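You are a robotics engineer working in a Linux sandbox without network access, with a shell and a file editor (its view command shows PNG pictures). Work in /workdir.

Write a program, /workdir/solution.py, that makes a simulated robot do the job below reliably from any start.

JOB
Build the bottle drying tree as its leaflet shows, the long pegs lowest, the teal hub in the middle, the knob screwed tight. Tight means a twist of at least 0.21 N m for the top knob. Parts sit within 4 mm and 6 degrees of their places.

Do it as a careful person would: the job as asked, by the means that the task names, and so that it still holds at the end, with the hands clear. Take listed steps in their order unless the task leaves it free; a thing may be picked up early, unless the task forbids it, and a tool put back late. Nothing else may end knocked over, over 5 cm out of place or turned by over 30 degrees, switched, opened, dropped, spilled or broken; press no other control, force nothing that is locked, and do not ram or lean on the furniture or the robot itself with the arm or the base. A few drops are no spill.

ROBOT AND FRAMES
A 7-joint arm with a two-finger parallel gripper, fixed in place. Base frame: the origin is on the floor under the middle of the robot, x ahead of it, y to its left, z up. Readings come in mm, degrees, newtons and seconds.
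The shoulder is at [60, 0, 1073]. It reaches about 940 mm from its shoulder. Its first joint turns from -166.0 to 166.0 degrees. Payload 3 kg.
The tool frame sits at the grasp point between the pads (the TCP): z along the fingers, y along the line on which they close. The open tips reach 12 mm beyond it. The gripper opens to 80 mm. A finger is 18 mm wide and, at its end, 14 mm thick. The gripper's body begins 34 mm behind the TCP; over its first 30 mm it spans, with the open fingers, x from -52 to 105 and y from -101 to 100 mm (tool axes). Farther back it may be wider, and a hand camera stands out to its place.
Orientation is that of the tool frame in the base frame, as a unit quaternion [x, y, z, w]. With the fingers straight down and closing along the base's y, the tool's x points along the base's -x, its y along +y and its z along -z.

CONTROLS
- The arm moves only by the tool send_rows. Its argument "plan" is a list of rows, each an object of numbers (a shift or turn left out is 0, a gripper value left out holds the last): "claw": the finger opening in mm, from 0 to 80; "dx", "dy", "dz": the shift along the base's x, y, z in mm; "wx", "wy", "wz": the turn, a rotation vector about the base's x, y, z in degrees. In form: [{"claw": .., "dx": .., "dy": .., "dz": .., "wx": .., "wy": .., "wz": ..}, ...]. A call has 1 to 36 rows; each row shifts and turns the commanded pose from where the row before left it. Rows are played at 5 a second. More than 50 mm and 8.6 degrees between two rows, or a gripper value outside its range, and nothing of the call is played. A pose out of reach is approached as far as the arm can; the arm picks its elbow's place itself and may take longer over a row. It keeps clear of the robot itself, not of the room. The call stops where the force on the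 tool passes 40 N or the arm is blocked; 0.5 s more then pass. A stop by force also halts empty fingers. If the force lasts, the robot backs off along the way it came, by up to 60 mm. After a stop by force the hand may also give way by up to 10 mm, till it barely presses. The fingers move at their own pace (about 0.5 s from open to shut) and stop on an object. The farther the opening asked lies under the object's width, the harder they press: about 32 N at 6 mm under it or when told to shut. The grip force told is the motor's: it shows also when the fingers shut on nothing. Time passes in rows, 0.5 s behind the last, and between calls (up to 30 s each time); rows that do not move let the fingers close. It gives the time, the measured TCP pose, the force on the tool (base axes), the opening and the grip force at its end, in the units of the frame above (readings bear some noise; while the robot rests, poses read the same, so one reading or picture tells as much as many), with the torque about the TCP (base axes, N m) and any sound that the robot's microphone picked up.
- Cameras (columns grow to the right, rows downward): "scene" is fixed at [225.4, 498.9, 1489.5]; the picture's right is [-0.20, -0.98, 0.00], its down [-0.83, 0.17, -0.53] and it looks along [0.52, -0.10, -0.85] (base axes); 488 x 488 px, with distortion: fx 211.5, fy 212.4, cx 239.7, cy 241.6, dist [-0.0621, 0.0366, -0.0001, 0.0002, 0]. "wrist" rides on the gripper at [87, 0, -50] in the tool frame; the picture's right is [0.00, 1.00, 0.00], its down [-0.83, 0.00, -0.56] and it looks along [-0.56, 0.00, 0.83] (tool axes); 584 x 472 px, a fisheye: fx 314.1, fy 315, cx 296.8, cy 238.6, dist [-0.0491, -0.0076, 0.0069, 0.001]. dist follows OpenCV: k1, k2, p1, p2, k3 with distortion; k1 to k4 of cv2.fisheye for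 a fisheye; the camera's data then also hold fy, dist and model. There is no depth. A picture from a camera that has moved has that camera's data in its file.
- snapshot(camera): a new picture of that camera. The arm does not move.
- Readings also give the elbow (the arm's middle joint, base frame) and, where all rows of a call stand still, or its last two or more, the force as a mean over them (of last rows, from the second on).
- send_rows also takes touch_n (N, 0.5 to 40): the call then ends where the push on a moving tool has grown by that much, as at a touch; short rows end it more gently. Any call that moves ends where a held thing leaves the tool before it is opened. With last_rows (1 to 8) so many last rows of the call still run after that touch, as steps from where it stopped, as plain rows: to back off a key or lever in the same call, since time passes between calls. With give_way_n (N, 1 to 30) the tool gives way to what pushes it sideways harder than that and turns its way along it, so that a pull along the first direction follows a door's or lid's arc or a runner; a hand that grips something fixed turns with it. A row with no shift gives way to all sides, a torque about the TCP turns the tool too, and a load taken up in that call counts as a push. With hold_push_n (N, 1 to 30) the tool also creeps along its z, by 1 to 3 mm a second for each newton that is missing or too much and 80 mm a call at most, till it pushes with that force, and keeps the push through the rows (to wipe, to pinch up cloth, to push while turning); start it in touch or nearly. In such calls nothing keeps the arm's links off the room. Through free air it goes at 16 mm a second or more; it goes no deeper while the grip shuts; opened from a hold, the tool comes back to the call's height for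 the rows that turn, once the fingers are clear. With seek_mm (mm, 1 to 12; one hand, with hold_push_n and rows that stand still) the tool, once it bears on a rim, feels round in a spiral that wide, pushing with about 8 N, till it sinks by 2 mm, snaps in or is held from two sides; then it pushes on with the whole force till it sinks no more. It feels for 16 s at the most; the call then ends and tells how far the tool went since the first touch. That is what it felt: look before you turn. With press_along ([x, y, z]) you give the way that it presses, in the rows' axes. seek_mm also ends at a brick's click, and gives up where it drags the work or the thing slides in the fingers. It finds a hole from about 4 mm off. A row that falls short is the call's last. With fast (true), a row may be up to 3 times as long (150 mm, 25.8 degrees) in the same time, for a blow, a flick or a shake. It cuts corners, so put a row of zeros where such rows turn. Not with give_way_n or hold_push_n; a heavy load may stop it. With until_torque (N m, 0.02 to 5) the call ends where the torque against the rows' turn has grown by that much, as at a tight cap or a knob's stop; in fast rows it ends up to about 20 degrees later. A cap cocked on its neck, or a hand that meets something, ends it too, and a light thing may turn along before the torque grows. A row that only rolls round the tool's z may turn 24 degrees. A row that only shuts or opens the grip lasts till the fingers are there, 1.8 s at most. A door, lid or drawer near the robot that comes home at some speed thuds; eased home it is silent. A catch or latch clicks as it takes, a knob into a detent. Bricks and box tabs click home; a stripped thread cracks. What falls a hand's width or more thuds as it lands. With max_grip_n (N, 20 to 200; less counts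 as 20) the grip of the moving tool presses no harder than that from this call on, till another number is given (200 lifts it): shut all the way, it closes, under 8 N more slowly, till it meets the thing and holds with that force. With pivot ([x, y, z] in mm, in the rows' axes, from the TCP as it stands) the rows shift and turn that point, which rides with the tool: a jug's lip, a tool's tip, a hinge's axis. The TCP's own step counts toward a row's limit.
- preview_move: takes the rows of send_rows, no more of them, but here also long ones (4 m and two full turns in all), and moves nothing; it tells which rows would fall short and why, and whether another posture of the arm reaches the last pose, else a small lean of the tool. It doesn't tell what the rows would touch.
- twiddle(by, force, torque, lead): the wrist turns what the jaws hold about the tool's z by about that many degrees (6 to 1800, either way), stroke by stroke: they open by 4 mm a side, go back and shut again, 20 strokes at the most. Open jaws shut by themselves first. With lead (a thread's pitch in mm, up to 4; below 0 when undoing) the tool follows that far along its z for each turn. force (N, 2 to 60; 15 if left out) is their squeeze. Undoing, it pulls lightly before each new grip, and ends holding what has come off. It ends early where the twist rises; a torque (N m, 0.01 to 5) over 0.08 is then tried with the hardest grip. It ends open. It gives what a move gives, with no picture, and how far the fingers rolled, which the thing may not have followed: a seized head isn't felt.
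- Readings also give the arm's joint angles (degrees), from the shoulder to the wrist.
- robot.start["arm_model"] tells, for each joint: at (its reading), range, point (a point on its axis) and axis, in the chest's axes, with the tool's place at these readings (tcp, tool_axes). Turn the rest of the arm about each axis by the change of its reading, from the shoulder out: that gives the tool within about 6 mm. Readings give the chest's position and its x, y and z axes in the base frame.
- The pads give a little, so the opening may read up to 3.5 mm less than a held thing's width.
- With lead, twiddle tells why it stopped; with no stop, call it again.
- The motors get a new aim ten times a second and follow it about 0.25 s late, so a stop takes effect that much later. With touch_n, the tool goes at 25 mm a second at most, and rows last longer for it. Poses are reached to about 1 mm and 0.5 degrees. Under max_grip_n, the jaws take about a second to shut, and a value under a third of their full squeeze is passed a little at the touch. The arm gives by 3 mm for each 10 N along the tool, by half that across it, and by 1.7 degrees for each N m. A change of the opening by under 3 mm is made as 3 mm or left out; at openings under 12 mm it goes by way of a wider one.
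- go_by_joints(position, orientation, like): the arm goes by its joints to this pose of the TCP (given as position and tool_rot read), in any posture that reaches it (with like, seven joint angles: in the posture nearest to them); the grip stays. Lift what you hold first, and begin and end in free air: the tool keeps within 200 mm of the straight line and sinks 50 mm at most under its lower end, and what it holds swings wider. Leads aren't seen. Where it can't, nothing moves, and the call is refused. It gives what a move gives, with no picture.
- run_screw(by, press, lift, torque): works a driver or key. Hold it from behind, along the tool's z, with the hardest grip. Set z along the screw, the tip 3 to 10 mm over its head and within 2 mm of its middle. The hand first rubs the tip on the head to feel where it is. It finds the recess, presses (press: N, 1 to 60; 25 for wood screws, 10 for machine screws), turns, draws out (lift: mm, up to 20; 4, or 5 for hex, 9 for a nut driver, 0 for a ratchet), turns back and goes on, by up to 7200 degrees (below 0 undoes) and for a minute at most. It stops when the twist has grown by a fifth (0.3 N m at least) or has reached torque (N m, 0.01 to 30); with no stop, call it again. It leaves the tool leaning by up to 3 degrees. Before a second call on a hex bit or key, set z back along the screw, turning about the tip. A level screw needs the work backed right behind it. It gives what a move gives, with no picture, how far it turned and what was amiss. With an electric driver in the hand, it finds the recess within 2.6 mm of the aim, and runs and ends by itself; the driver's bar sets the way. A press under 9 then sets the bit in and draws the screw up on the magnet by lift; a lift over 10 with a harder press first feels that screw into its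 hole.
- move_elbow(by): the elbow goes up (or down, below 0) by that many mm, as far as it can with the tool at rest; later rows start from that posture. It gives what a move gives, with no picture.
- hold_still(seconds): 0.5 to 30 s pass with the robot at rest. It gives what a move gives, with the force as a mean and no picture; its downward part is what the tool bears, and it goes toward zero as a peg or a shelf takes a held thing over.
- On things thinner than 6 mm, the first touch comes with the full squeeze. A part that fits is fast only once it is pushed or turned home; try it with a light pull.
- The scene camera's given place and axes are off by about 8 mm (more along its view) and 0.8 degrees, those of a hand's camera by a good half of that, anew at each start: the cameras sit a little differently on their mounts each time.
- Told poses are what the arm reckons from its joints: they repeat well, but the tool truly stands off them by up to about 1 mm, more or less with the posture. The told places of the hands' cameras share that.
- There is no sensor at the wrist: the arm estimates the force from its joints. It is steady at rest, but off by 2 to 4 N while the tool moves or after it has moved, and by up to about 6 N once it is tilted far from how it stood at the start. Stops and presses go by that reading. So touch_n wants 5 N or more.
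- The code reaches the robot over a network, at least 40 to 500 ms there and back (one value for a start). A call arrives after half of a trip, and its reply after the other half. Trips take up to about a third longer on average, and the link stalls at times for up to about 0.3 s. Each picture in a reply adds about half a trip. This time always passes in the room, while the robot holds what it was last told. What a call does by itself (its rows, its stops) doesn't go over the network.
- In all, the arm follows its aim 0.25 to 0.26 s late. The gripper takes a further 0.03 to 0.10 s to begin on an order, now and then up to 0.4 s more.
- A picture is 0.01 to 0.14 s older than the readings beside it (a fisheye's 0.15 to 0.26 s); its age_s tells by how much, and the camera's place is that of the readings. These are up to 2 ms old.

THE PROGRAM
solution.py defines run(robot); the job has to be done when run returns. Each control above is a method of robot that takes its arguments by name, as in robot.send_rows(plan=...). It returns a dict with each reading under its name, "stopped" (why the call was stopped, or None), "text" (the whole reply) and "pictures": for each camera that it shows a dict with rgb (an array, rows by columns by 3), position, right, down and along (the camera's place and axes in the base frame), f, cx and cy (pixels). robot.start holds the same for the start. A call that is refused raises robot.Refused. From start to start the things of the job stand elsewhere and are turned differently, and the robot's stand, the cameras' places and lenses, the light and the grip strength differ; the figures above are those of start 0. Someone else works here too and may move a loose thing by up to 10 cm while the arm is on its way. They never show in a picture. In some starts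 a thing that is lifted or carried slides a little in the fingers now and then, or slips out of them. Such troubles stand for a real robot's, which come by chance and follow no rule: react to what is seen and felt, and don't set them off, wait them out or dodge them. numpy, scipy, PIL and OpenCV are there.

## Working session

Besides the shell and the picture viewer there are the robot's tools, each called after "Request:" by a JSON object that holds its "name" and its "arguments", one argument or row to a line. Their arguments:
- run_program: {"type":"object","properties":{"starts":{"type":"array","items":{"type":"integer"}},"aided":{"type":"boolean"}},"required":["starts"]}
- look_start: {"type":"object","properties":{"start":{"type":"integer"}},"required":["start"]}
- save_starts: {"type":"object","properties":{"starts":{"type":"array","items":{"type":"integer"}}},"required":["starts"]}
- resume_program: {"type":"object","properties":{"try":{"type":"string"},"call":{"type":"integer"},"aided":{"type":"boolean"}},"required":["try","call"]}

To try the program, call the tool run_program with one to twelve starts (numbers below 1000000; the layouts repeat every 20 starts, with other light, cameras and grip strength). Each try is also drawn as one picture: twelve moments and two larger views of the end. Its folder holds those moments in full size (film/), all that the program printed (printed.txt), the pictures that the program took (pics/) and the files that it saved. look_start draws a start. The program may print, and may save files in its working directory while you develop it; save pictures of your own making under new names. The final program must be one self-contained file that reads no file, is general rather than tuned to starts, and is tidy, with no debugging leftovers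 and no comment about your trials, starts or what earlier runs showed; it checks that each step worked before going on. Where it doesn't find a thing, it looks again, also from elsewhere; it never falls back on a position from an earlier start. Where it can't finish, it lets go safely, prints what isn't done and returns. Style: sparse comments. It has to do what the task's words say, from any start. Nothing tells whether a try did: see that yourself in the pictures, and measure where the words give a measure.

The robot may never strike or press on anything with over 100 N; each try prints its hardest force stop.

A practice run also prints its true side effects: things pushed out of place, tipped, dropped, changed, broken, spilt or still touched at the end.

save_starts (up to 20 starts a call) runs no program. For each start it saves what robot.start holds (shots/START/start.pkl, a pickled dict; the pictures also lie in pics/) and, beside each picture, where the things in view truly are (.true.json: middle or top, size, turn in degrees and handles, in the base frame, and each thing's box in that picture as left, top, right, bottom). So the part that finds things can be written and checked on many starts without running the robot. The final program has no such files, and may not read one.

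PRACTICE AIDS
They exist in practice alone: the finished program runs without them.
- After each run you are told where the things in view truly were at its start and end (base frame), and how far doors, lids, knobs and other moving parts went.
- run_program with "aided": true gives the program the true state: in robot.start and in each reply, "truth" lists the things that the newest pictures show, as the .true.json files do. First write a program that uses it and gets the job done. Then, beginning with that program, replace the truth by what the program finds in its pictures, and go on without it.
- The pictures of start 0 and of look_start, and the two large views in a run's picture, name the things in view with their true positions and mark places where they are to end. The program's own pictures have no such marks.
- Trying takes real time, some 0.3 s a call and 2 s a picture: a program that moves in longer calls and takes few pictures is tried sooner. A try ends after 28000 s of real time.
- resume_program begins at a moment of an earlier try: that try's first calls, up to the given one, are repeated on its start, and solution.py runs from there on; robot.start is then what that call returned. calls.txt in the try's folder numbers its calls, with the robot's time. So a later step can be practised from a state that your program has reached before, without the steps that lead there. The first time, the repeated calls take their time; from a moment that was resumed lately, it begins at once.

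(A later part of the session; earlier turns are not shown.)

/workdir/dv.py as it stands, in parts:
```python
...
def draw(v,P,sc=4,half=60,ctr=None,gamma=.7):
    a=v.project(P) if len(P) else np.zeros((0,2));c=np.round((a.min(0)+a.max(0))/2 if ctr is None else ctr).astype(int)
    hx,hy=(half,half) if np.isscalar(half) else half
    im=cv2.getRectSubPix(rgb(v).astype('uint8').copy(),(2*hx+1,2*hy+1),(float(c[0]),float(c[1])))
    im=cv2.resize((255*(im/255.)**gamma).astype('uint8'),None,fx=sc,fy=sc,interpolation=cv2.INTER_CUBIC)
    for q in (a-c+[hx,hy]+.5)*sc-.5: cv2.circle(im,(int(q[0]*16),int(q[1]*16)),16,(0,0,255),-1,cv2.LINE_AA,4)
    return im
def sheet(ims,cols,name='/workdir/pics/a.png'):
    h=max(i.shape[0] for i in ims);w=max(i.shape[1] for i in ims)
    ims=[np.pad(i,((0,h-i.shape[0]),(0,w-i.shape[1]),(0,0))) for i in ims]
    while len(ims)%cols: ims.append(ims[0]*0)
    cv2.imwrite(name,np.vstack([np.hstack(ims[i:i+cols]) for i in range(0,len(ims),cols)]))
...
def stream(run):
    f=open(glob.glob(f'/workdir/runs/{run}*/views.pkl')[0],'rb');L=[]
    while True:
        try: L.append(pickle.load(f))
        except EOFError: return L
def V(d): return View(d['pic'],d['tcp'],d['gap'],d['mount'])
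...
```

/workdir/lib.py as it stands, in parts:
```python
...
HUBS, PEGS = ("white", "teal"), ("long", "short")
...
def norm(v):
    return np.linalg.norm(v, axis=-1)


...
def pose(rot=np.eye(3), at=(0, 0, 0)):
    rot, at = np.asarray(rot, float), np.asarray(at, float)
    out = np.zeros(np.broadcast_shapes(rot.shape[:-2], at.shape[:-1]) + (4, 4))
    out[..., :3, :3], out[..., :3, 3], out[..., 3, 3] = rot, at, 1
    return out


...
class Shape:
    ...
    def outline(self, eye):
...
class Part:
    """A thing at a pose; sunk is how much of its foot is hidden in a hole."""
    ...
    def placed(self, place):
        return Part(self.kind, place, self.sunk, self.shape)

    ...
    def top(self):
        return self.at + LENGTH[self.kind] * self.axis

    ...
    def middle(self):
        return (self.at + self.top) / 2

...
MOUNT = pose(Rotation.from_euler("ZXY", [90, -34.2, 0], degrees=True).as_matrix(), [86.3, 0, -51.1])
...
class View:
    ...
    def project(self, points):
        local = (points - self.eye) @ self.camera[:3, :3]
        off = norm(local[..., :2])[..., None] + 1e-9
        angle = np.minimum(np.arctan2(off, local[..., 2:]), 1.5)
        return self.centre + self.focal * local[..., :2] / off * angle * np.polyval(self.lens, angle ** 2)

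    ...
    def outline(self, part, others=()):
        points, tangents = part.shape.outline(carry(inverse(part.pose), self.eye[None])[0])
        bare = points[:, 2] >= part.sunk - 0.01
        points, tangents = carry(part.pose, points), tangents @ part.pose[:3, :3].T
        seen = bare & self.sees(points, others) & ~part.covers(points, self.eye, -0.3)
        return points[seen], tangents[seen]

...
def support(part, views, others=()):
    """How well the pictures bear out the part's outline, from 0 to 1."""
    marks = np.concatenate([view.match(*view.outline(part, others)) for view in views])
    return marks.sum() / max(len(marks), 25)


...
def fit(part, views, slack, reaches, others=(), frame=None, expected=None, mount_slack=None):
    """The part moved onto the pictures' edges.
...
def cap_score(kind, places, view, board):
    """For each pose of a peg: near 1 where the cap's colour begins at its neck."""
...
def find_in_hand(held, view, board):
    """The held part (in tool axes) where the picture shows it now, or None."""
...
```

```bash
cd /workdir && sed -n '/take white/,/searched/p' runs/019_start82/notes.txt | head -12 | cut -c1-200; echo; sed -n '/take white/,/searched/p' runs/019_start81/notes.txt | head -8 | cut -c1-200; echo == 80; awk '$2>=100 && $2<=135' runs/019_start80/notes.txt | cut -c1-200; echo == 81;  awk '$2>=160 && $2<=232' runs/019_start81/notes.txt | grep -v odd | cut -c1-200; echo == 76; awk '$2>=575 && $2<=700' runs/019_start76/notes.txt | grep -v odd | cut -c1-200
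```

```text
  47   41 v9 take white [208.1 527.  761.4] tilt 0 pitch -57
  56   52 v10   refit white 1 [-0.3 -0.2  0.6] 0.1  s0.87 c1.00 true d[0.2 0.2 0. ] yaw -0
  68   60 v11   hand white [ 0.  -0.3  0.2] [ 0.  -0.5  0.2] 0.88 35.80 true d[ 1.   0.3 -0.2] yaw -0
  68   60 v11 put Seat [ 0.  0. 22.]
  73   63 v11    ! stopped in row 6: the held thing left the tool; the commanded pose is now the measured one h=61.1  [ 0.3 -2.4 -3. ] [229.8 455.5 883.5] 0.00  q3 12
  73   65 v11 TROUBLE Trouble('the white hub slipped out of the fingers')
  80   65 v11    ! None  ['heard: thud'] [-2.2  0.  -2.4] [400.  488.5 964.2] 79.90  q3 0
  82   71 v12   refit white 1 [-0.2  0.3 -0.1] 0.0 -0.2 s0.13 c1.00 
  86   75 v13   refit white 2 [-0.5  0.2  0.8] 0.1 0.3 s0.09 c1.00 
  92   80 v14   refit white 3 [-0.   0.3  0.5] 0.0 0.0 s0.06 c1.00 
  92   80 v14 search
 140  119 v23 fallen white [303.4 494.2 759. ] None

  44   35 v9 take white [208. 597. 762.] tilt 0 pitch -57
  53   45 v10   refit white 1 [0.9 1.3 0.4] 0.0  s0.90 c1.00 true d[ 0.1 -0.3 -0.4] yaw 0
  60   50 v10    ! stopped in row 6: the held thing left the tool; the commanded pose is now the measured one   [-0.2 -2.1 -1.3] [209.4 598.7 845.3] 0.00  q3 23
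  60   52 v10 TROUBLE Trouble('the white hub slipped out of the fingers')
  67   60 v11   refit white 1 [ 0.4  0.2 -0.4] 0.1 -2.4 s0.14 c1.00 
  71   63 v12   refit white 2 [ 0.6  0.6 -1.6] 0.1 -2.0 s0.09 c1.00 
  76   67 v13   refit white 3 [ 0.3  0.6 -0.3] 0.1 -0.4 s0.04 c1.00 
  76   67 v13 search
== 80
 159  101 v16 take long [292.7 674.1 761.9] tilt 0 pitch -42
 168  112 v17   refit long 1 [ 1.6  1.1 -0.1] 0.0  s0.82 c1.00 true d[-1.3 -0.2 -0.4] yaw -1
 176  118 v18   hand long [ 0.1 -0.2 -0.3] [ 0.1  0.  -0.3] 0.69 12.00 true d[-0.8 -0.2  0. ] yaw -1
 176  118 v18 put Seat [18.4 17.7 33.3]
 183  124 v19    odd long peg [621. 562. 878.] r 82 up 117 tilt 35
 183  124 v19   hand long [3.7 0.4 5.4] [-2.2 -0.1  0.5] 0.52 12.00 true d[-1.7 -1.6  3.6] yaw 37
 183  124 v19   drift [ 0.2  0.1 -0. ]
 191  126 v19    ! TOUCH h=22.8  [-0.2  1.9  2.2] [628.5 569.1 891.7] 12.00  q3 25
 192  129 v20    odd long peg [614. 555. 868.] r 72 up 107 tilt 38
 193  129 v20   hand long [ 0.3 -0.6  0.2] [ 0.1  0.3 -0. ] 0.53 12.00 true d[-1.6 -1.7  3.4] yaw 36
 196  131 v20 TROUBLE Trouble('the long peg could not be put in as it was held')
 196  131 v20 put Seat [-267.5  169.7    0.6]
 199  132 v20 put Rest [-262.1   46.7    0. ]
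== 81
 234  166 v26   refit long 1 [ 0.9  0.8 -0. ] 0.0  s0.86 c1.00 true d[-0.2  0.1 -0.9] yaw 0
 242  173 v27   hand long [ 0.3 -0.2 -0.5] [ 0.4 -0.1 -0.3] 0.63 12.00 true d[-0.4 -0.4 -0.7] yaw 0
 242  173 v27 put Seat [18.2 17.9 33.3]
 251  179 v28   hand long [ 4.4 -1.3  4.6] [-1.5  0.  -0.4] 0.67 12.00 true d[-0.9 -2.4  1.3] yaw 39
 251  179 v28   drift [-0.2  0.6 -0. ]
 260  182 v28    ! TOUCH h=23.5  [1.5 1.2 0.1] [484.7 639.9 892.9] 12.00  q3 33
 262  184 v29   hand long [-4.   0.7 -4.8] [ 1.6  0.1 -0.1] 0.72 12.00 true d[-0.5 -1.  -0.6] yaw 39
 273  190 v30   hand long [ 3.4 -1.1  0.5] [ 1.6  0.1 -1.1] 0.56 12.00 true d[-2.2 -3.1 -1.2] yaw 40
 273  190 v30   drift [-0.2  0.8 -0. ]
 281  193 v30    ! TOUCH h=26.2  [1.3 0.  1.1] [485.3 639.4 892.5] 12.00  q3 4
 283  195 v31   hand long [ 0.7 -0.3  0.6] [-0.1  0.1 -0.1] 0.68 12.00 true d[-1.5 -3.6 -0.8] yaw 41
 292  199 v32   hand long [-0.3  0.1 -0.2] [-0.1 -0.  -0. ] 0.58 12.00 true d[-1.9 -2.9 -0.6] yaw 41
 292  199 v32   drift [-0.4  0.3 -0. ]
 301  202 v32    ! TOUCH h=26.2  [2.3 1.8 1.6] [486.  641.1 891.4] 12.00  q3 5
 303  204 v33   hand long [-0.   0.   0.3] [ 0.1 -0.1  0.4] 0.72 12.00 true d[-2.1 -3.8 -0.6] yaw 41
 311  208 v34   hand long [-0.2 -0.1  0.2] [-0.1 -0.   0.3] 0.58 12.00 true d[-1.5 -3.  -0.4] yaw 41
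 311  208 v34   drift [-0.3  0.4 -0. ]
 321  211 v34    ! TOUCH h=25.9  [ 1.2 -0.5  1.7] [484.2 637.9 894.1] 12.00  q3 6
 323  213 v35   hand long [0.5 0.  6.3] [-5.3 -0.   1.7] 0.64 12.00 true d[-0.6 -2.2  3.2] yaw 41
 331  218 v36   hand long [-2.8  0.2 -4.6] [ 2.4 -0.1 -0.4] 0.59 12.00 true d[-0.1 -1.9  0.9] yaw 40
 331  218 v36   drift [-0.4  0.3 -0. ]
 349  226 v36   in at -1.1
 358  229 v37   refit long 1 [-1.4  0.5  0.1] 0.6  s0.76 c0.99 true d[ 1.   0.2 -1. ] yaw 41
 358  229 v37   refit white 1 [-0.6  0.9 -0.3] 0.2 0.3 s0.69 c1.00 true d[ 0.1 -0.9 -0.2] yaw 0
 365  229 v37 take long [183.4 713.4 762.3] tilt 0 pitch -42
== 76
 984  581 v87   refit short 1 [-0.1 -1.2 -0. ] 0.0  s0.89 c1.00 true d[ 0.5 -0.6 -0.2] yaw -1
 994  588 v88   hand short [ 0.2  0.2 -0.1] [0.5 0.5 0.1] 0.68 11.90 true d[ 0.6 -0.1  0.9] yaw -0
 994  588 v88 put Seat [ 17.6  18.4 137.3]
1004  594 v89   hand short [ 0.4 -0.2 -0.3] [ 0.5 -0.1 -0.2] 0.61 11.90 true d[ 0.3 -1.6  0.1] yaw 20
1004  594 v89   drift [ 0.4 -0.3 -0. ]
1023  597 v89    ! TOUCH h=-0.1  [1.5 3.3 0.5] [530.5 548.2 946.4] 11.90  q3 7
1023  601 v89   in at -0.1
1030  604 v90   refit short 1 [1.5 1.3 4.9] 1.3  s0.71 c0.97 true d[-0.8 -2.7 -5.4] yaw 19
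1030  604 v90 TROUBLE Trouble('the short peg did not stay home in its socket')
1034  604 v90 take short [507.9 525.4 905.5] tilt 39 pitch -42
1040  610 v91   refit short 1 [-1.1 -1.2 -3. ] 0.8  s0.91 c0.87 true d[ 0.3 -1.4 -2.4] yaw 19
1054  616 v92   hand short [ 1.6 -0.6  7.6] [-2.5 -0.3  4.2] 0.63 11.90 true d[-1.2 -1.7  0.7] yaw 19
1054  616 v92 put Seat [ 124.2 -230.     0.3]
1064  622 v93   hand short [ 0.4 -1.  -0.4] [ 0.6  0.2 -0.3] 0.65 11.90 true d[-0.1  0.7 -0.4] yaw 14
1073  626 v93    ! TOUCH h=28.5  [-2.   1.2  1.9] [645.3 310.9 852.8] 11.60  q3 -13
1074  627 v94   hand short [-0.2  0.3  0.5] [-0.1 -0.1  0.6] 0.65 11.60 true d[ 0.1  1.3 -0.3] yaw 14
1082  631 v95   hand short [ 0.4 -0.6  0.3] [0.2 0.1 0.2] 0.63 11.60 true d[-0.6  1.5 -0.9] yaw 14
1090  634 v95    ! TOUCH h=28.4  [-0.1  2.   1.2] [645.4 311.  853.1] 11.60  q3 -13
1092  635 v96   hand short [0.4 0.2 0.3] [-0.1 -0.  -0.1] 0.69 11.60 true d[-0.5  1.7 -0.6] yaw 14
1100  639 v97   hand short [ 0.3 -0.3  0.2] [0. 0. 0.] 0.63 11.60 true d[-1.1  1.7 -0.5] yaw 14
1110  642 v97    ! TOUCH h=28.2  [-0.4  1.4  2.6] [645.2 312.7 853. ] 11.60  q3 -12
1111  644 v98   hand short [0.1 0.1 0.1] [-0.1  0.  -0. ] 0.66 11.60 true d[-1.2  2.  -0.4] yaw 14
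1120  648 v99   hand short [ 0.1 -0.1  0.1] [ 0.  -0.   0.1] 0.62 11.60 true d[-0.5  2.  -0.8] yaw 14
1131  651 v99    ! TOUCH h=27.9  [-1.   1.6  2.8] [645.3 309.5 852.8] 11.60  q3 -12
1132  653 v100   hand short [ 0.   0.1 -0.1] [ 0.   0.  -0.1] 0.73 11.60 true d[-1.3  2.2 -0.2] yaw 14
1142  656 v101   hand short [-0.1 -0.  -0. ] [-0.1  0.   0. ] 0.63 11.60 true d[-0.6  2.3 -0.9] yaw 14
1151  660 v101    ! TOUCH h=28.2  [-0.7 -0.2  0.2] [643.4 311.1 853. ] 11.60  q3 -11
1153  661 v102   hand short [0.1 0.  0.2] [-0.  -0.   0.1] 0.63 11.60 true d[-0.5  1.7 -0.3] yaw 14
1162  665 v103   hand short [-0.1 -0.1  0. ] [-0.1  0.   0.1] 0.63 11.60 true d[-0.9  2.3  0. ] yaw 14
1172  668 v103    ! TOUCH h=27.8  [-1.6  1.3  1.3] [646.8 311.  852.8] 11.60  q3 -11
1173  670 v104   hand short [-0.   0.1  0. ] [-0.1 -0.  -0. ] 0.67 11.60 true d[-0.9  1.7 -0. ] yaw 14
1179  672 v104 TROUBLE Trouble('the short peg would not go in')
1179  672 v104 put Seat [ 124.2 -230.     0.3]
1183  674 v105   hand short [ 0.1 -0.1  0.1] [0.1 0.  0.1] 0.61 11.60 true d[-1.   2.5 -0.4] yaw 14
1192  677 v105    ! TOUCH h=28.0  [-1.6  0.2  2.8] [644.6 311.9 853. ] 11.60  q3 -10
1194  679 v106   hand short [ 0.7 -0.1  0.4] [ 0.1 -0.  -0. ] 0.72 11.60 true d[-0.9  2.3 -0.3] yaw 14
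1202  682 v107   hand short [-0.4 -0.   0. ] [-0.4  0.1  0. ] 0.62 11.60 true d[-1.5  1.7 -0.4] yaw 14
1210  686 v107    ! TOUCH h=27.6  [-1.   2.6  0.5] [645.2 311.6 852.8] 11.60  q3 -10
1211  687 v108   hand short [ 0.7 -0.1  0.5] [ 0.2 -0.1  0.1] 0.73 11.60 true d[-1.5  2.8  0.1] yaw 14
1220  691 v109   hand short [-1.5  0.7 -3.7] [ 1.7 -0.  -1.2] 0.65 11.60 true d[-0.5  1.8 -2. ] yaw 14
1230  694 v109    ! TOUCH h=29.9  [-0.4  1.5  0.8] [646.5 313.  853. ] 11.60  q3 -10
1231  696 v110   hand short [-2.2  1.  -1.9] [ 0.1 -0.1  0. ] 0.72 11.60 true d[ 0.3  0.3 -2.2] yaw 14
1240  700 v111   hand short [-0.  -0.1  0.1] [0.  0.  0.1] 0.70 11.60 true d[ 0.4 -0.2 -1.6] yaw 13
```

```bash
cd /workdir && echo == 83; awk '$2>=36 && $2<=140' runs/019_start83/notes.txt | grep -v odd | cut -c1-200; awk '$2>=274 && $2<=520' runs/019_start83/notes.txt | grep -v odd | cut -c1-200; echo == 74;  awk '$2>=820 && $2<=935' runs/019_start74/notes.txt | grep -v odd | cut -c1-200
```

```text
== 83
  46   36 v9 searched {}
  47   36 v9 take white [244.4 420.9 762.8] tilt 0 pitch -57
  56   47 v10   refit white 1 [-3.6 -0.2 -1.5] 0.1  s0.91 c0.99 true d[3.2 0.4 0.7] yaw -1
  65   53 v11   hand white [-1.2 -0.2  0.9] [-1.6 -0.1  0.3] 0.88 35.10 true d[ 3.5 -0.6  2.4] yaw -1
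  65   53 v11 put Seat [ 0.  0. 22.]
  76   59 v12   hand white [-0.1 -0.1  0.2] [-0.2  0.2  0.1] 0.88 35.10 true d[-0.1 -3.6  2.5] yaw 1
  76   59 v12   drift [ 1.1 -0.1  0. ]
  85   62 v12    ! TOUCH h=152.4  [-2.6 -2.5  2.5] [457.1 398.8 976.9] 35.10  q3 23
  87   65 v13   hand white [-0. -0.  0.] [-0.  0.  0.] 0.84 35.10 true d[-0.1 -4.   2.5] yaw 1
  96   70 v14   hand white [-0. -0. -0.] [-0.  0. -0.] 0.90 35.10 true d[ 0.2 -3.3  2.3] yaw -0
  96   70 v14   drift [ 0.9 -0.1  0. ]
 105   73 v14    ! TOUCH h=152.6  [-3.  -1.7  1.7] [456.6 398.6 977.2] 35.10  q3 9
 107   76 v15   hand white [ 0. -0.  0.] [-0. -0. -0.] 0.87 35.10 true d[ 0.4 -3.9  2.2] yaw -0
 115   80 v16   hand white [-0.  0.  0.] [-0.  0.  0.] 0.89 35.10 true d[ 0.2 -3.5  2.2] yaw -0
 115   80 v16   drift [ 1.  -0.2  0. ]
 124   83 v16    ! TOUCH h=152.5  [-2.5 -1.8  2.3] [458.4 400.1 977.1] 35.10  q3 9
 126   86 v17   hand white [ 0.  -0.  -0.1] [ 0. -0. -0.] 0.87 35.10 true d[ 0.7 -3.4  2.3] yaw -0
 134   90 v18   hand white [-0. -0. -0.] [-0.  0.  0.] 0.90 35.10 true d[ 0.1 -3.8  1.9] yaw 1
 134   90 v18   drift [ 1.  -0.2  0. ]
 143   92 v18    ! TOUCH h=152.7  [-1.7 -1.4  1.4] [456.  398.  977.3] 35.10  q3 9
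 145   96 v19   hand white [ 0. -0. -0.] [ 0. -0. -0.] 0.85 35.10 true d[ 0.  -4.2  2.1] yaw -0
 152  100 v20   hand white [-0.  0. -0.] [0. 0. 0.] 0.89 35.10 true d[-0.7 -4.1  2. ] yaw -0
 152  100 v20   drift [ 1.2 -0.1  0. ]
 166  102 v20    ! TOUCH h=129.3  [-1.2  2.3  1.5] [456.  401.9 953.8] 35.10  q3 9
 168  108 v21   hand white [-0.4  0.  -0.4] [-0.   0.   0.2] 0.87 35.10 true d[-0.  -3.4  2.7] yaw -0
 195  118 v21   in at 53.4
 200  121 v22   refit white 1 [-1.7  1.9 -1.4] 0.5 -0.1 s0.83 c1.00 true d[-0.8 -2.3  1.2] yaw -0
 203  121 v22 take knob [576.7 291.7 761.8] tilt 0 pitch -20
 210  129 v23   refit knob 1 [0.  5.7 0.1] 0.0  s0.85 c1.00 true d[-0.7 -4.4  0.1] yaw -1
 221  135 v24   hand knob [ 0.1  0.5 -1.1] [ 0.1  0.5 -1.1] 0.73 30.90 true d[-0.7 -3.9 -1.1] yaw -1
 221  135 v24 put Rest [-199.2   52.3    0. ]
 226  138 v25   hand knob [ 0.4  0.1 -0.2] [ 0.3  0.1 -0.2] 0.66 30.90 true d[-0.7 -4.1 -1.5] yaw -1
 234  140 v25    ! TOUCH h=1.1  [-0.7  0.1  1.6] [488.4 229.8 777.6] 30.90  q3 4
 416  274 v48 fallen long [159.5 490.8 774. ] (array([159.9, 435.3, 772.4]), 89, 'true d[ 0.1 -0.3 -4.4] yaw -43')
 416  274 v48 searched {}
 418  274 v48 take long [160.1 372.8 771.8] tilt 89 pitch -90
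 427  285 v49   refit long 1 [ 0.5 -2.2 -0.8] 0.4  s0.80 c0.97 true d[-0.4  1.9 -3.6] yaw -43
 435  292 v50   hand long [-4.9 -0.4  3.7] [-4.9  0.1  3.1] 0.82 10.70 true d[ 0.2  4.5 -1. ] yaw -44
 435  292 v50 put Seat [-273.   169.9    0.1]
 445  299 v51   hand long [ 0.2 -0.3 -0.2] [ 0.2  0.  -0.1] 0.76 10.70 true d[ 0.4 -0.2  4.4] yaw 33
 453  302 v51    ! TOUCH h=22.9  [-1.4  2.3  2.5] [173.6 569.7 889.2] 10.70  q3 11
 454  304 v52   hand long [ 0.2  0.3 -0.3] [ 0.2 -0.1 -0.1] 0.74 10.70 true d[ 0.7 -0.8  5.3] yaw 33
 461  308 v53   hand long [ 0.2 -0.2 -0.1] [ 0.2  0.1 -0.1] 0.76 10.70 true d[ 0.7 -0.5  4.2] yaw 33
 467  312 v53    ! TOUCH h=23.4  [-1.   2.8  2.6] [173.4 570.6 889.4] 10.70  q3 11
 469  314 v54   hand long [ 0.1  0.1 -0.5] [ 0.1 -0.  -0. ] 0.74 10.70 true d[ 1.4 -0.7  4.8] yaw 33
 476  318 v55   hand long [ 0.1 -0.2  0.2] [ 0.1  0.1 -0. ] 0.77 10.70 true d[ 1.3 -0.   4.1] yaw 33
 483  321 v55    ! TOUCH h=23.3  [-1.   1.6  2.3] [172.1 569.6 889.1] 10.70  q3 11
 485  323 v56   hand long [ 0.1  0.2 -0.3] [ 0.1 -0.1 -0. ] 0.72 10.70 true d[ 1.4 -0.6  4.8] yaw 33
 492  327 v57   hand long [ 0.1 -0.2  0. ] [0.1 0.  0. ] 0.75 10.70 true d[ 0.8 -0.6  4.5] yaw 33
 504  335 v58   hand long [-0.2 -0.4 -0.4] [-0.2  0.1 -0.2] 0.57 10.70 true d[ 1.5 -0.3  5.1] yaw 33
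 513  340 v59   hand long [-0.  -0.3  0.8] [-0.   0.1  0.1] 0.74 10.70 true d[ 1.3 -0.5  4.1] yaw 33
 520  343 v59    ! TOUCH h=23.3  [-1.4  1.1  2.8] [174.2 568.1 889.1] 10.70  q3 11
 522  345 v60   hand long [0.1 0.9 0. ] [ 0.1 -0.2 -0. ] 0.71 10.70 true d[1.5 0.2 4.9] yaw 33
 529  349 v61   hand long [ 0.1 -0.1  0.1] [ 0.1  0.  -0. ] 0.74 10.70 true d[ 1.3 -0.5  4.4] yaw 33
 537  353 v61    ! TOUCH h=23.6  [-0.4  1.8  2.7] [173.7 572.3 889.2] 10.70  q3 11
 539  355 v62   hand long [-0.  -0.  -0.2] [-0. -0.  0.] 0.76 10.70 true d[ 0.8 -0.4  4.7] yaw 34
 543  358 v62 TROUBLE Trouble('the long peg would not go in')
 543  358 v62 put Seat [-273.   169.9    0.1]
 547  359 v63   hand long [ 0.1 -0.1 -0.1] [ 0.1  0.1 -0.1] 0.77 10.70 true d[ 1.2 -0.4  4.5] yaw 34
 555  362 v63    ! TOUCH h=23.6  [0.  1.2 1.9] [174.2 570.1 889.1] 10.70  q3 11
 556  364 v64   hand long [ 0.2  0.3 -0.7] [ 0.2 -0.1 -0.1] 0.74 10.70 true d[ 0.8 -0.7  4.4] yaw 34
 564  368 v65   hand long [ 0.1 -0.2 -0.3] [ 0.1  0.1 -0.1] 0.75 10.70 true d[1.3 0.1 4.2] yaw 34
 571  372 v65    ! TOUCH h=23.7  [-0.8  2.5  2.7] [174.4 570.3 888.8] 10.70  q3 11
 573  374 v66   hand long [ 0.1  0.1 -0.3] [ 0.1 -0.  -0.1] 0.73 10.70 true d[ 1.8 -0.2  4.5] yaw 34
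 580  378 v67   hand long [ 0.1 -0.2 -0.1] [0.1 0.1 0.1] 0.75 10.70 true d[1.5 0.  3.7] yaw 34
 588  381 v67    ! TOUCH h=24.0  [-0.4  0.8  3.5] [172.2 569.9 888.8] 10.70  q3 11
 590  383 v68   hand long [-0.   0.1 -0.1] [-0.  -0.  -0.1] 0.74 10.70 true d[ 1.7 -0.8  4.2] yaw 34
 598  387 v69   hand long [ 0.1 -0.1 -0.2] [0.1 0.1 0. ] 0.75 10.70 true d[ 1.8 -0.4  4.1] yaw 34
 614  395 v70   hand long [-0.2 -0.2 -0.2] [-0.2  0.  -0.1] 0.60 10.70 true d[1.8 0.1 4.4] yaw 34
 614  395 v70   in at -4.2
 627  398 v70 take long [183.5 569.3 762.2] tilt 0 pitch -42
 636  408 v71   refit long 1 [-0.5  0.1 -0. ] 0.0  s0.77 c1.00 true d[ 4.  -0.4 -0.7] yaw 34
 647  414 v72   hand long [ 1.2 -1.   0.6] [-0.2  0.2 -0.7] 0.77 11.20 true d[ 3.9  0.2 -0.8] yaw 34
 647  414 v72 put Seat [-17.7 -18.4  33.3]
 659  420 v73   hand long [ 0.1 -0.   0.3] [-0.2  0.1  0. ] 0.66 11.20 true d[-0.4 -3.3 -2.2] yaw 24
 659  420 v73   drift [-0.7  1.6 -0. ]
 674  423 v73    ! TOUCH h=0.8  [-0.8  0.6  3.4] [401.4 343.7 873.3] 11.20  q3 2
 674  427 v73   in at 1.2
 681  430 v74   refit long 1 [-0.5 -1.7 -1. ] 2.0  s0.07 c0.86 true d[-0.3  0.7  0.5] yaw 24
 686  435 v75   refit long 2 [ 1.6 -1.2 -0.2] 1.1  s0.24 c0.90 true d[-2.4  0.2 -0.3] yaw 24
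 686  435 v75   refit white 1 [-0.9  1.2  0.4] 0.4 0.2 s0.75 c0.98 true d[-0.5 -1.6 -0.6] yaw 1
 695  435 v75 take long [221.1 601.8 762. ] tilt 0 pitch -42
 706  446 v76   refit long 1 [-5.3  1.1 -0. ] 0.0  s0.73 c1.00 true d[ 3.2 -1.9 -0.5] yaw -1
 719  452 v77   hand long [ 1.3 -0.9  0.6] [ 0.1 -0.4 -0.5] 0.75 11.20 true d[ 2.4 -1.9 -0.4] yaw -1
 719  452 v77 put Seat [17.6 18.5 33.3]
 730  458 v78   hand long [0.1 0.1 0. ] [-0.3 -0.1 -0.3] 0.63 11.20 true d[ 2.7  0.7 -2.6] yaw 40
 731  458 v78   drift [-4.7 -0.8 -0. ]
 747  462 v78    ! TOUCH h=-0.9  [0.8 0.9 3.3] [505.  456.  873.5] 11.20  q3 16
 747  466 v78   in at 1.3
 754  469 v79   refit long 1 [-0.6 -0.2 -2.3] 0.4  s-0.08 c0.20 true d[-2.3  0.2  1.8] yaw 40
 763  478 v80   refit long 2 [-0.3 -0.7  0.6] 0.7  s0.34 c0.65 true d[-2.5  0.7 -1.1] yaw 40
 763  478 v80   refit white 1 [-3.8  0.2  1.4] 0.4 0.2 s0.70 c1.00 true d[ 1.3 -0.6 -1.6] yaw 1
 766  478 v80 take long [253.  570.5 761.7] tilt 0 pitch -10
 773  485 v81   refit long 1 [ 2.6  2.3 -0.1] 0.1  s0.70 c0.95 true d[-4.6 -3.7 -0.2] yaw -1
 784  491 v82   hand long [-2.9 -0.6 -2.6] [ 0.1  0.3 -2. ] 0.76 11.20 true d[-5.3 -4.8 -1.9] yaw -1
 784  491 v82 put Seat [ 18.5 -17.6  33.3]
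 797  498 v83   hand long [1.2 0.3 0.2] [0.6 0.1 0.1] 0.76 11.20 true d[-5.3  2.8  1.9] yaw 13
 797  498 v83   drift [-0.6 -1.6 -0. ]
 807  501 v83    ! TOUCH h=24.2  [ 2.5  1.7 -0.6] [524.9 333.  894. ] 11.20  q3 -2
 809  503 v84   hand long [ 1.3 -0.1 -0.2] [ 0.3  0.1 -0.3] 0.78 11.20 true d[-5.   3.1  1.8] yaw 13
 818  507 v85   hand long [ 1.8 -0.1 -0.1] [ 0.4  0.1 -0.3] 0.79 11.20 true d[-4.3  2.9  0.2] yaw 13
 818  507 v85   drift [-0.8 -1.8 -0. ]
 837  511 v85    ! TOUCH h=0.9  [ 2.6  1.6 -0.4] [516.  340.2 872.6] 11.20  q3 -1
 837  515 v85   in at 0.5
 844  518 v86   refit long 1 [-0.  -2.8  0.9] 0.2  s0.76 c0.98 true d[-2.1  1.8 -1.4] yaw 9
 844  518 v86   refit white 1 [-0.8 -1.5 -0.3] 0.2 -0.4 s0.74 c1.00 true d[-1.7  1.1  0.2] yaw -0
 845  518 v86 take long [221.8 538.6 762. ] tilt 0 pitch -10
== 74
1185  820 v134 fallen long [125.2 536.7 771. ] (array([127. , 481.2, 767.9]), 89, 'true d[0.  0.8 0.1] yaw -44')
1185  820 v134 searched {}
1188  820 v134 take long [127.1 418.7 767.9] tilt 90 pitch -90
1199  832 v135   refit long 1 [-0.2  0.1  0.3] 0.3  s0.85 c0.98 true d[ 0.2  0.7 -0.2] yaw -44
1210  838 v136   hand long [ 0.5  0.1 -0.6] [ 0.5  0.3 -0.2] 0.81 11.00 true d[ 0.3 -0.1 -0.5] yaw -44
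1210  838 v136 put Seat [-237.2  138.1   -0.1]
1224  847 v137   hand long [ 0.5  0.2 -0.4] [ 0.5 -0.1 -0.3] 0.71 11.00 true d[ 0.6  0.5 -0.8] yaw 12
1241  850 v137    ! TOUCH h=0.5  [-0.3  0.8 -0.8] [146.1 605.3 861.4] 11.00  q3 8
1241  855 v137   in at 0.7
1250  857 v137 take long [152.2 604.3 761.8] tilt 0 pitch -10
1256  864 v138   refit long 1 [ 0.5  0.4 -0. ] 0.0  s0.65 c1.00 true d[ 0.3  0.3 -0.2] yaw 12
1268  871 v139   hand long [-11.    1.1   7.1] [-2.2 -0.3  9. ] 0.65 11.90 true d[ 2.6 -4.   0.3] yaw 16
1268  871 v139 put Seat [-18.   18.   33.3]
1274  874 v140   hand long [0.2 0.5 0.2] [ 0.2 -0.1  0.2] 0.61 11.90 true d[ 2.2 -2.4  3.9] yaw 19
1274  874 v140   drift [-0.2  0.1 -0. ]
1283  878 v140    ! TOUCH h=22.6  [ 0.2 -0.3 -1.6] [351.2 503.  902.8] 11.90  q3 5
1285  880 v141   hand long [ 0.4  0.2 -0.3] [ 0.3  0.  -0.3] 0.61 11.90 true d[ 2.  -2.9  3.3] yaw 20
1292  884 v142   hand long [ 0.3 -0.  -0. ] [ 0.1  0.1 -0.1] 0.63 11.90 true d[ 1.7 -3.5  3.5] yaw 20
1292  884 v142   drift [ 0.1  0.1 -0. ]
1303  887 v142    ! TOUCH h=22.8  [ 1.   0.2 -0.8] [351.3 503.6 902.2] 11.90  q3 6
1304  889 v143   hand long [ 0.4  0.  -0.1] [ 0.  -0.  -0.2] 0.60 11.90 true d[ 1.9 -3.3  3.5] yaw 20
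1312  893 v144   hand long [ 0.1 -0.2  0.1] [-0.1  0.1  0. ] 0.60 11.90 true d[ 2.5 -3.   3. ] yaw 20
1312  893 v144   drift [ 0.2 -0.2  0. ]
1323  896 v144    ! TOUCH h=22.9  [0.  0.2 0. ] [350.3 504.5 901.2] 11.90  q3 6
1324  898 v145   hand long [ 0.  -0.1 -0.1] [ 0.1 -0.  -0.1] 0.59 11.90 true d[ 2.1 -3.4  3.6] yaw 21
1333  902 v146   hand long [ 0.1 -0.2  0.1] [-0.1  0.   0.1] 0.59 11.90 true d[ 2.5 -3.   3.1] yaw 21
1333  902 v146   drift [ 0.1 -0.3  0. ]
1344  906 v146    ! TOUCH h=23.0  [ 0.1  0.9 -0.5] [352.5 502.9 903.2] 11.90  q3 6
1345  908 v147   hand long [ 0.3  0.2 -0.1] [ 0.1 -0.1 -0.1] 0.59 11.90 true d[ 1.9 -3.7  3.5] yaw 22
1354  912 v148   hand long [13.6 -0.9  3. ] [-2.   0.   0.3] 0.69 11.90 true d[-0.4  1.  -0. ] yaw 22
1359  914 v149   hand long [ 0.2 -0.1 -0.1] [ 0.2  0.  -0.1] 0.70 11.90 true d[-0.9  1.2 -0.3] yaw 21
1359  914 v149   drift [ 0.3 -0.3  0. ]
1370  917 v149    ! TOUCH h=22.7  [ 0.1 -0.5  1.1] [350.  502.8 901.7] 11.90  q3 8
1371  919 v150   hand long [-0.5  0.4 -0.1] [ 0. -0. -0.] 0.69 11.90 true d[-1.   0.9 -0.2] yaw 22
1381  923 v151   hand long [ 0.6 -0.2 -0. ] [ 0.2 -0.  -0.1] 0.70 11.60 true d[-0.3  1.6 -0.1] yaw 22
1381  923 v151   drift [ 0.2 -0.2  0. ]
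1391  927 v151    ! TOUCH h=22.9  [0.  0.3 1. ] [352.3 505.7 901.5] 11.60  q3 8
1392  929 v152   hand long [ 0.2 -0.4  0. ] [ 0.   0.1 -0. ] 0.68 11.60 true d[-0.6  1.2 -0.4] yaw 22
1398  931 v152 TROUBLE Trouble('the long peg would not go in')
1398  931 v152 put Seat [-237.2  138.1   -0.1]
1404  934 v153   hand long [-0.3  0.8 -0. ] [-0.  -0.1  0. ] 0.52 11.60 true d[0.2 1.3 0.3] yaw 3
```

```bash
cd /workdir && grep -h calibrated runs/018_*/notes.txt runs/019_*/notes.txt; python3 - <<'E'
from dv import *
L=stream('019_start81')
print(L[28]['truth'][:3]);print(L[28]['held'])
E
```

```text
  23   19 v5 calibrated [562.3 505.8 762.2] -44.04 0.77
  28   27 v5 calibrated [419.8 575.7 761.3] 44.72 0.78
  25   22 v5 calibrated [420.4 506.2 762.5] 44.58 0.68
  23   18 v5 calibrated [456.5 400.1 762.3] -44.36 0.77
  26   27 v5 calibrated [491.6 434.7 762.1] 45.64 0.79
  23   20 v5 calibrated [349.9 505.8 762.3] 44.39 0.76
  27   25 v5 calibrated [456.3 611.9 762.1] 44.43 0.76
  23   19 v5 calibrated [350.  434.3 761.8] 44.54 0.78
  28   23 v5 calibrated [526.7 470.2 762. ] -44.22 0.79
  23   18 v5 calibrated [421.5 434.2 762.1] 45.62 0.70
  25   24 v5 calibrated [561.9 435.1 762.3] 44.52 0.76
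  24   23 v5 calibrated [596.3 471.7 761.9] 45.31 0.79
  25   24 v5 calibrated [491.3 506.7 761.9] -44.38 0.77
  25   23 v5 calibrated [421.9 505.4 762.5] 44.18 0.75
  23   19 v5 calibrated [420.7 434.7 762.1] 45.07 0.74
  23   21 v5 calibrated [491.5 575.6 761.6] -45.21 0.75
  22   19 v5 calibrated [490.3 506.6 762. ] -43.68 0.75
  21   19 v5 calibrated [527.6 470.4 762.2] 45.12 0.72
  26   23 v5 calibrated [455.9 541.4 762.1] 45.04 0.76
  24   20 v5 calibrated [385.5 399.8 762.2] 45.65 0.78
  23   21 v5 calibrated [561.8 505.5 761.3] -44.38 0.72
  24   22 v5 calibrated [420.5 576.1 762.5] 44.72 0.75
  24   25 v5 calibrated [420.4 506.2 762.2] -44.85 0.79
  25   22 v5 calibrated [456.5 399.3 762.2] 46.23 0.70
[{'name': 'long peg', 'centre': [489.0, 642.0, 894.0], 'size': [13.0, 13.0, 125.0], 'yaw': -6.0, 'tilt': 35, 'foot_top_z': [837.0, 951.0]}, {'name': 'long peg', 'centre': [184.0, 714.0, 824.0], 'size': [13.0, 13.0, 125.0], 'yaw': -45.0, 'tilt': 0, 'foot_top_z': [762.0, 887.0]}, {'name': 'long peg', 'centre': [184.0, 778.0, 824.0], 'size': [13.0, 13.0, 125.0], 'yaw': -45.0, 'tilt': 0, 'foot_top_z': [762.0, 887.0]}]
('long', array([[ -0.74,   0.  ,   0.67, -61.95],
       [ -0.  ,   1.  ,  -0.  ,   0.08],
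       [ -0.67,  -0.  ,  -0.74,  68.95],
       [  0.  ,   0.  ,   0.  ,   1.  ]]))
```

```bash
cd /workdir && cat > t30.py <<'E'
from dv import *
# true change of the held peg between views, from truth centre + tilt
for run in [f'018_start{s}' for s in range(60,72)]+[f'019_start{s}' for s in range(72,83)]:
    L=stream(run);prev=None;out=[]
    for i,d in enumerate(L):
        if not d['held'] or d['held'][0] not in PEGS: prev=None;continue
        tool=V(d).tool if 0 else pose(Rotation.from_matrix(np.column_stack([d['pic'][k] for k in ("right","down","along")])).as_matrix()@MOUNT[:3,:3].T,d['tcp'])
        if prev is None: first=d['held'][1]
        p=Part(d['held'][0],tool@first)
        T=min([t for t in d['truth'] if 'peg' in t['name'] and 'hub' not in t['name']],key=lambda t:norm(np.array(t['centre'])-p.middle),default=None)
        prev=1
        if T is None: continue
        e=tool[:3,:3].T@(np.array(T['centre'])-p.middle);ax=first[:3,2];g=tool[:3,:3].T@-Z
        dt=T['tilt']-p.tilt
        if norm(e)>3.2 or abs(dt)>2.5: out.append('v%d al%.0f ac%.0f y%.0f dt%.0f (g al%.1f ac%.1f)'%(i,e@ax,e@np.cross(Y,ax),e[1],dt,g@ax,g@np.cross(Y,ax)))
    print(run,'; '.join(out)[:900])
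E
python3 t30.py
```

```text
018_start60 
018_start61 
018_start62 v26 al-8 ac0 y0 dt-0 (g al-1.0 ac-0.0); v27 al-9 ac-0 y-0 dt0 (g al-0.8 ac-0.3); v28 al-8 ac-1 y-1 dt-1 (g al-0.8 ac-0.3); v29 al-8 ac-1 y0 dt-0 (g al-0.8 ac-0.3); v30 al-8 ac-1 y-0 dt-1 (g al-0.8 ac-0.3); v31 al-8 ac-1 y-0 dt-1 (g al-0.8 ac-0.3); v32 al-8 ac-1 y0 dt-1 (g al-0.8 ac-0.3); v33 al-8 ac-1 y0 dt-1 (g al-0.8 ac-0.3); v67 al-9 ac1 y-0 dt-0 (g al-1.0 ac0.0); v68 al-8 ac1 y1 dt-0 (g al-0.8 ac-0.5)
018_start63 
018_start64 
018_start65 
018_start66 v43 al0 ac-3 y0 dt-0 (g al-1.0 ac0.0)
018_start67 
018_start68 v79 al-10 ac1 y-1 dt-0 (g al-1.0 ac-0.0); v80 al-10 ac1 y-1 dt-1 (g al-0.8 ac-0.4)
018_start69 
018_start70 
018_start71 
019_start72 
019_start73 v156 al-3 ac0 y-0 dt-1 (g al0.0 ac-1.0)
019_start74 v83 al-7 ac0 y-1 dt-0 (g al-1.0 ac0.0); v84 al-8 ac0 y-0 dt-1 (g al-0.8 ac0.3); v139 al-9 ac0 y0 dt-0 (g al-1.0 ac-0.0); v140 al-8 ac0 y-1 dt-0 (g al-0.8 ac0.6); v141 al-8 ac-0 y-0 dt1 (g al-0.8 ac0.6); v142 al-8 ac-1 y1 dt1 (g al-0.8 ac0.6); v143 al-8 ac-1 y0 dt1 (g al-0.8 ac0.6); v144 al-9 ac-1 y-0 dt1 (g al-0.8 ac0.6); v145 al-8 ac-1 y0 dt1 (g al-0.8 ac0.6); v146 al-9 ac-1 y-1 dt1 (g al-0.8 ac0.6); v147 al-8 ac-1 y0 dt1 (g al-0.8 ac0.6); v148 al-8 ac-1 y-0 dt1 (g al-0.8 ac0.6); v149 al-8 ac-1 y0 dt2 (g al-0.9 ac0.5); v150 al-8 ac-1 y1 dt1 (g al-0.9 ac0.5); v151 al-8 ac-1 y-0 dt1 (g al-0.8 ac0.5); v152 al-8 ac-1 y0 dt1 (g al-0.9 ac0.5); v153 al-9 ac-1 y-0 dt-2 (g al-1.0 ac-0.1); v154 al-9 ac-0 y-0 dt-2 (g al-1.0 ac-0.1); v155 al-8 ac-1 y0 dt-1 (g al-1.0 ac-0.1); v156 al-9 ac-3 y-0 dt-1 (g al-1.0 ac-0.1); v157 al-9 ac-2 y0 dt-1 (g al-1.0 ac-0.1); v158 al-9 ac-3 y-0 dt-1 (g al-1.0 ac-0.1
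019_start75 
019_start76 v92 al-5 ac-2 y1 dt-2 (g al-0.8 ac-0.6); v93 al-5 ac-3 y-1 dt-1 (g al-1.0 ac-0.1); v94 al-5 ac-3 y-1 dt-2 (g al-1.0 ac-0.1); v95 al-6 ac-3 y-1 dt-1 (g al-1.0 ac-0.1); v96 al-5 ac-3 y-1 dt-1 (g al-1.0 ac-0.1); v97 al-5 ac-3 y-0 dt-2 (g al-1.0 ac-0.1); v98 al-5 ac-3 y-0 dt-1 (g al-1.0 ac-0.1); v99 al-5 ac-3 y-1 dt-2 (g al-1.0 ac-0.1); v100 al-5 ac-2 y-0 dt-1 (g al-1.0 ac-0.1); v101 al-6 ac-3 y-1 dt-1 (g al-1.0 ac-0.1); v102 al-5 ac-3 y-1 dt-1 (g al-1.0 ac-0.1); v103 al-5 ac-2 y-1 dt-1 (g al-1.0 ac-0.1); v104 al-5 ac-3 y-1 dt-1 (g al-1.0 ac-0.1); v105 al-5 ac-2 y-1 dt-1 (g al-1.0 ac-0.1); v106 al-5 ac-3 y-1 dt-1 (g al-1.0 ac-0.1); v107 al-5 ac-3 y-0 dt-1 (g al-1.0 ac-0.1); v108 al-5 ac-3 y-1 dt-2 (g al-1.0 ac-0.1); v109 al-5 ac-2 y-1 dt-1 (g al-1.0 ac-0.1); v110 al-5 ac-3 y-1 dt-2 (g al-1.0 ac-0.0); v111 al-5 ac-3 y-1 dt0 (g al-1.0 ac-0.0); v112 al-5 ac-3 y-1 dt-1 (g al-1.0 ac-0.0); v113 al
019_start77 
019_start78 v26 al-8 ac1 y-1 dt-0 (g al-1.0 ac0.0); v27 al-7 ac1 y-1 dt-0 (g al-0.8 ac0.6)
019_start79 
019_start80 
019_start81 
019_start82 v295 al-1 ac0 y-0 dt-3 (g al0.2 ac0.9); v296 al-1 ac1 y1 dt-3 (g al0.0 ac1.0)
```

```bash
cd /workdir && cat > t31.py <<'E'
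from dv import *
ims=[]
for run,i in (('019_start80',19),('019_start81',28),('019_start74',139),('019_start76',92)):
    L=stream(run);d=L[i];v=V(d);h=Part(*d['held']);a=h.placed(v.tool@h.pose);f=find_in_hand(h,v,d['board']);b=f.placed(v.tool@f.pose)
    c=v.project(a.middle[None])[0]*0.5+v.project(a.top[None])[0]*0.5
    s=fit(a,[v],[0.7,0.5,0.7,0.4,0.4,0.4],(4,3,2,2),frame=v.tool)
    print(run,support(s,[v]),cap_score(s.kind,s.pose,v,d['board']),support(b,[v]),cap_score(s.kind,b.pose,v,d['board']))
    ims+=[draw(v,np.zeros((0,3)),3,(45,130),c),draw(v,v.outline(s)[0],3,(45,130),c),draw(v,v.outline(b)[0],3,(45,130),c)]
sheet(ims,6)
E
python3 t31.py
```

```text
019_start80 0.41615340489343794 0.9353656768798828 0.5194718027329517 1.0
019_start81 0.5040377150968243 0.5988562901814779 0.673339234227659 0.9036703109741211
019_start74 0.3736744075530456 0.11189238230387366 0.6479151273138762 1.0
019_start76 0.41812836285948146 0.6666666666666667 0.6282946525054071 1.0
```

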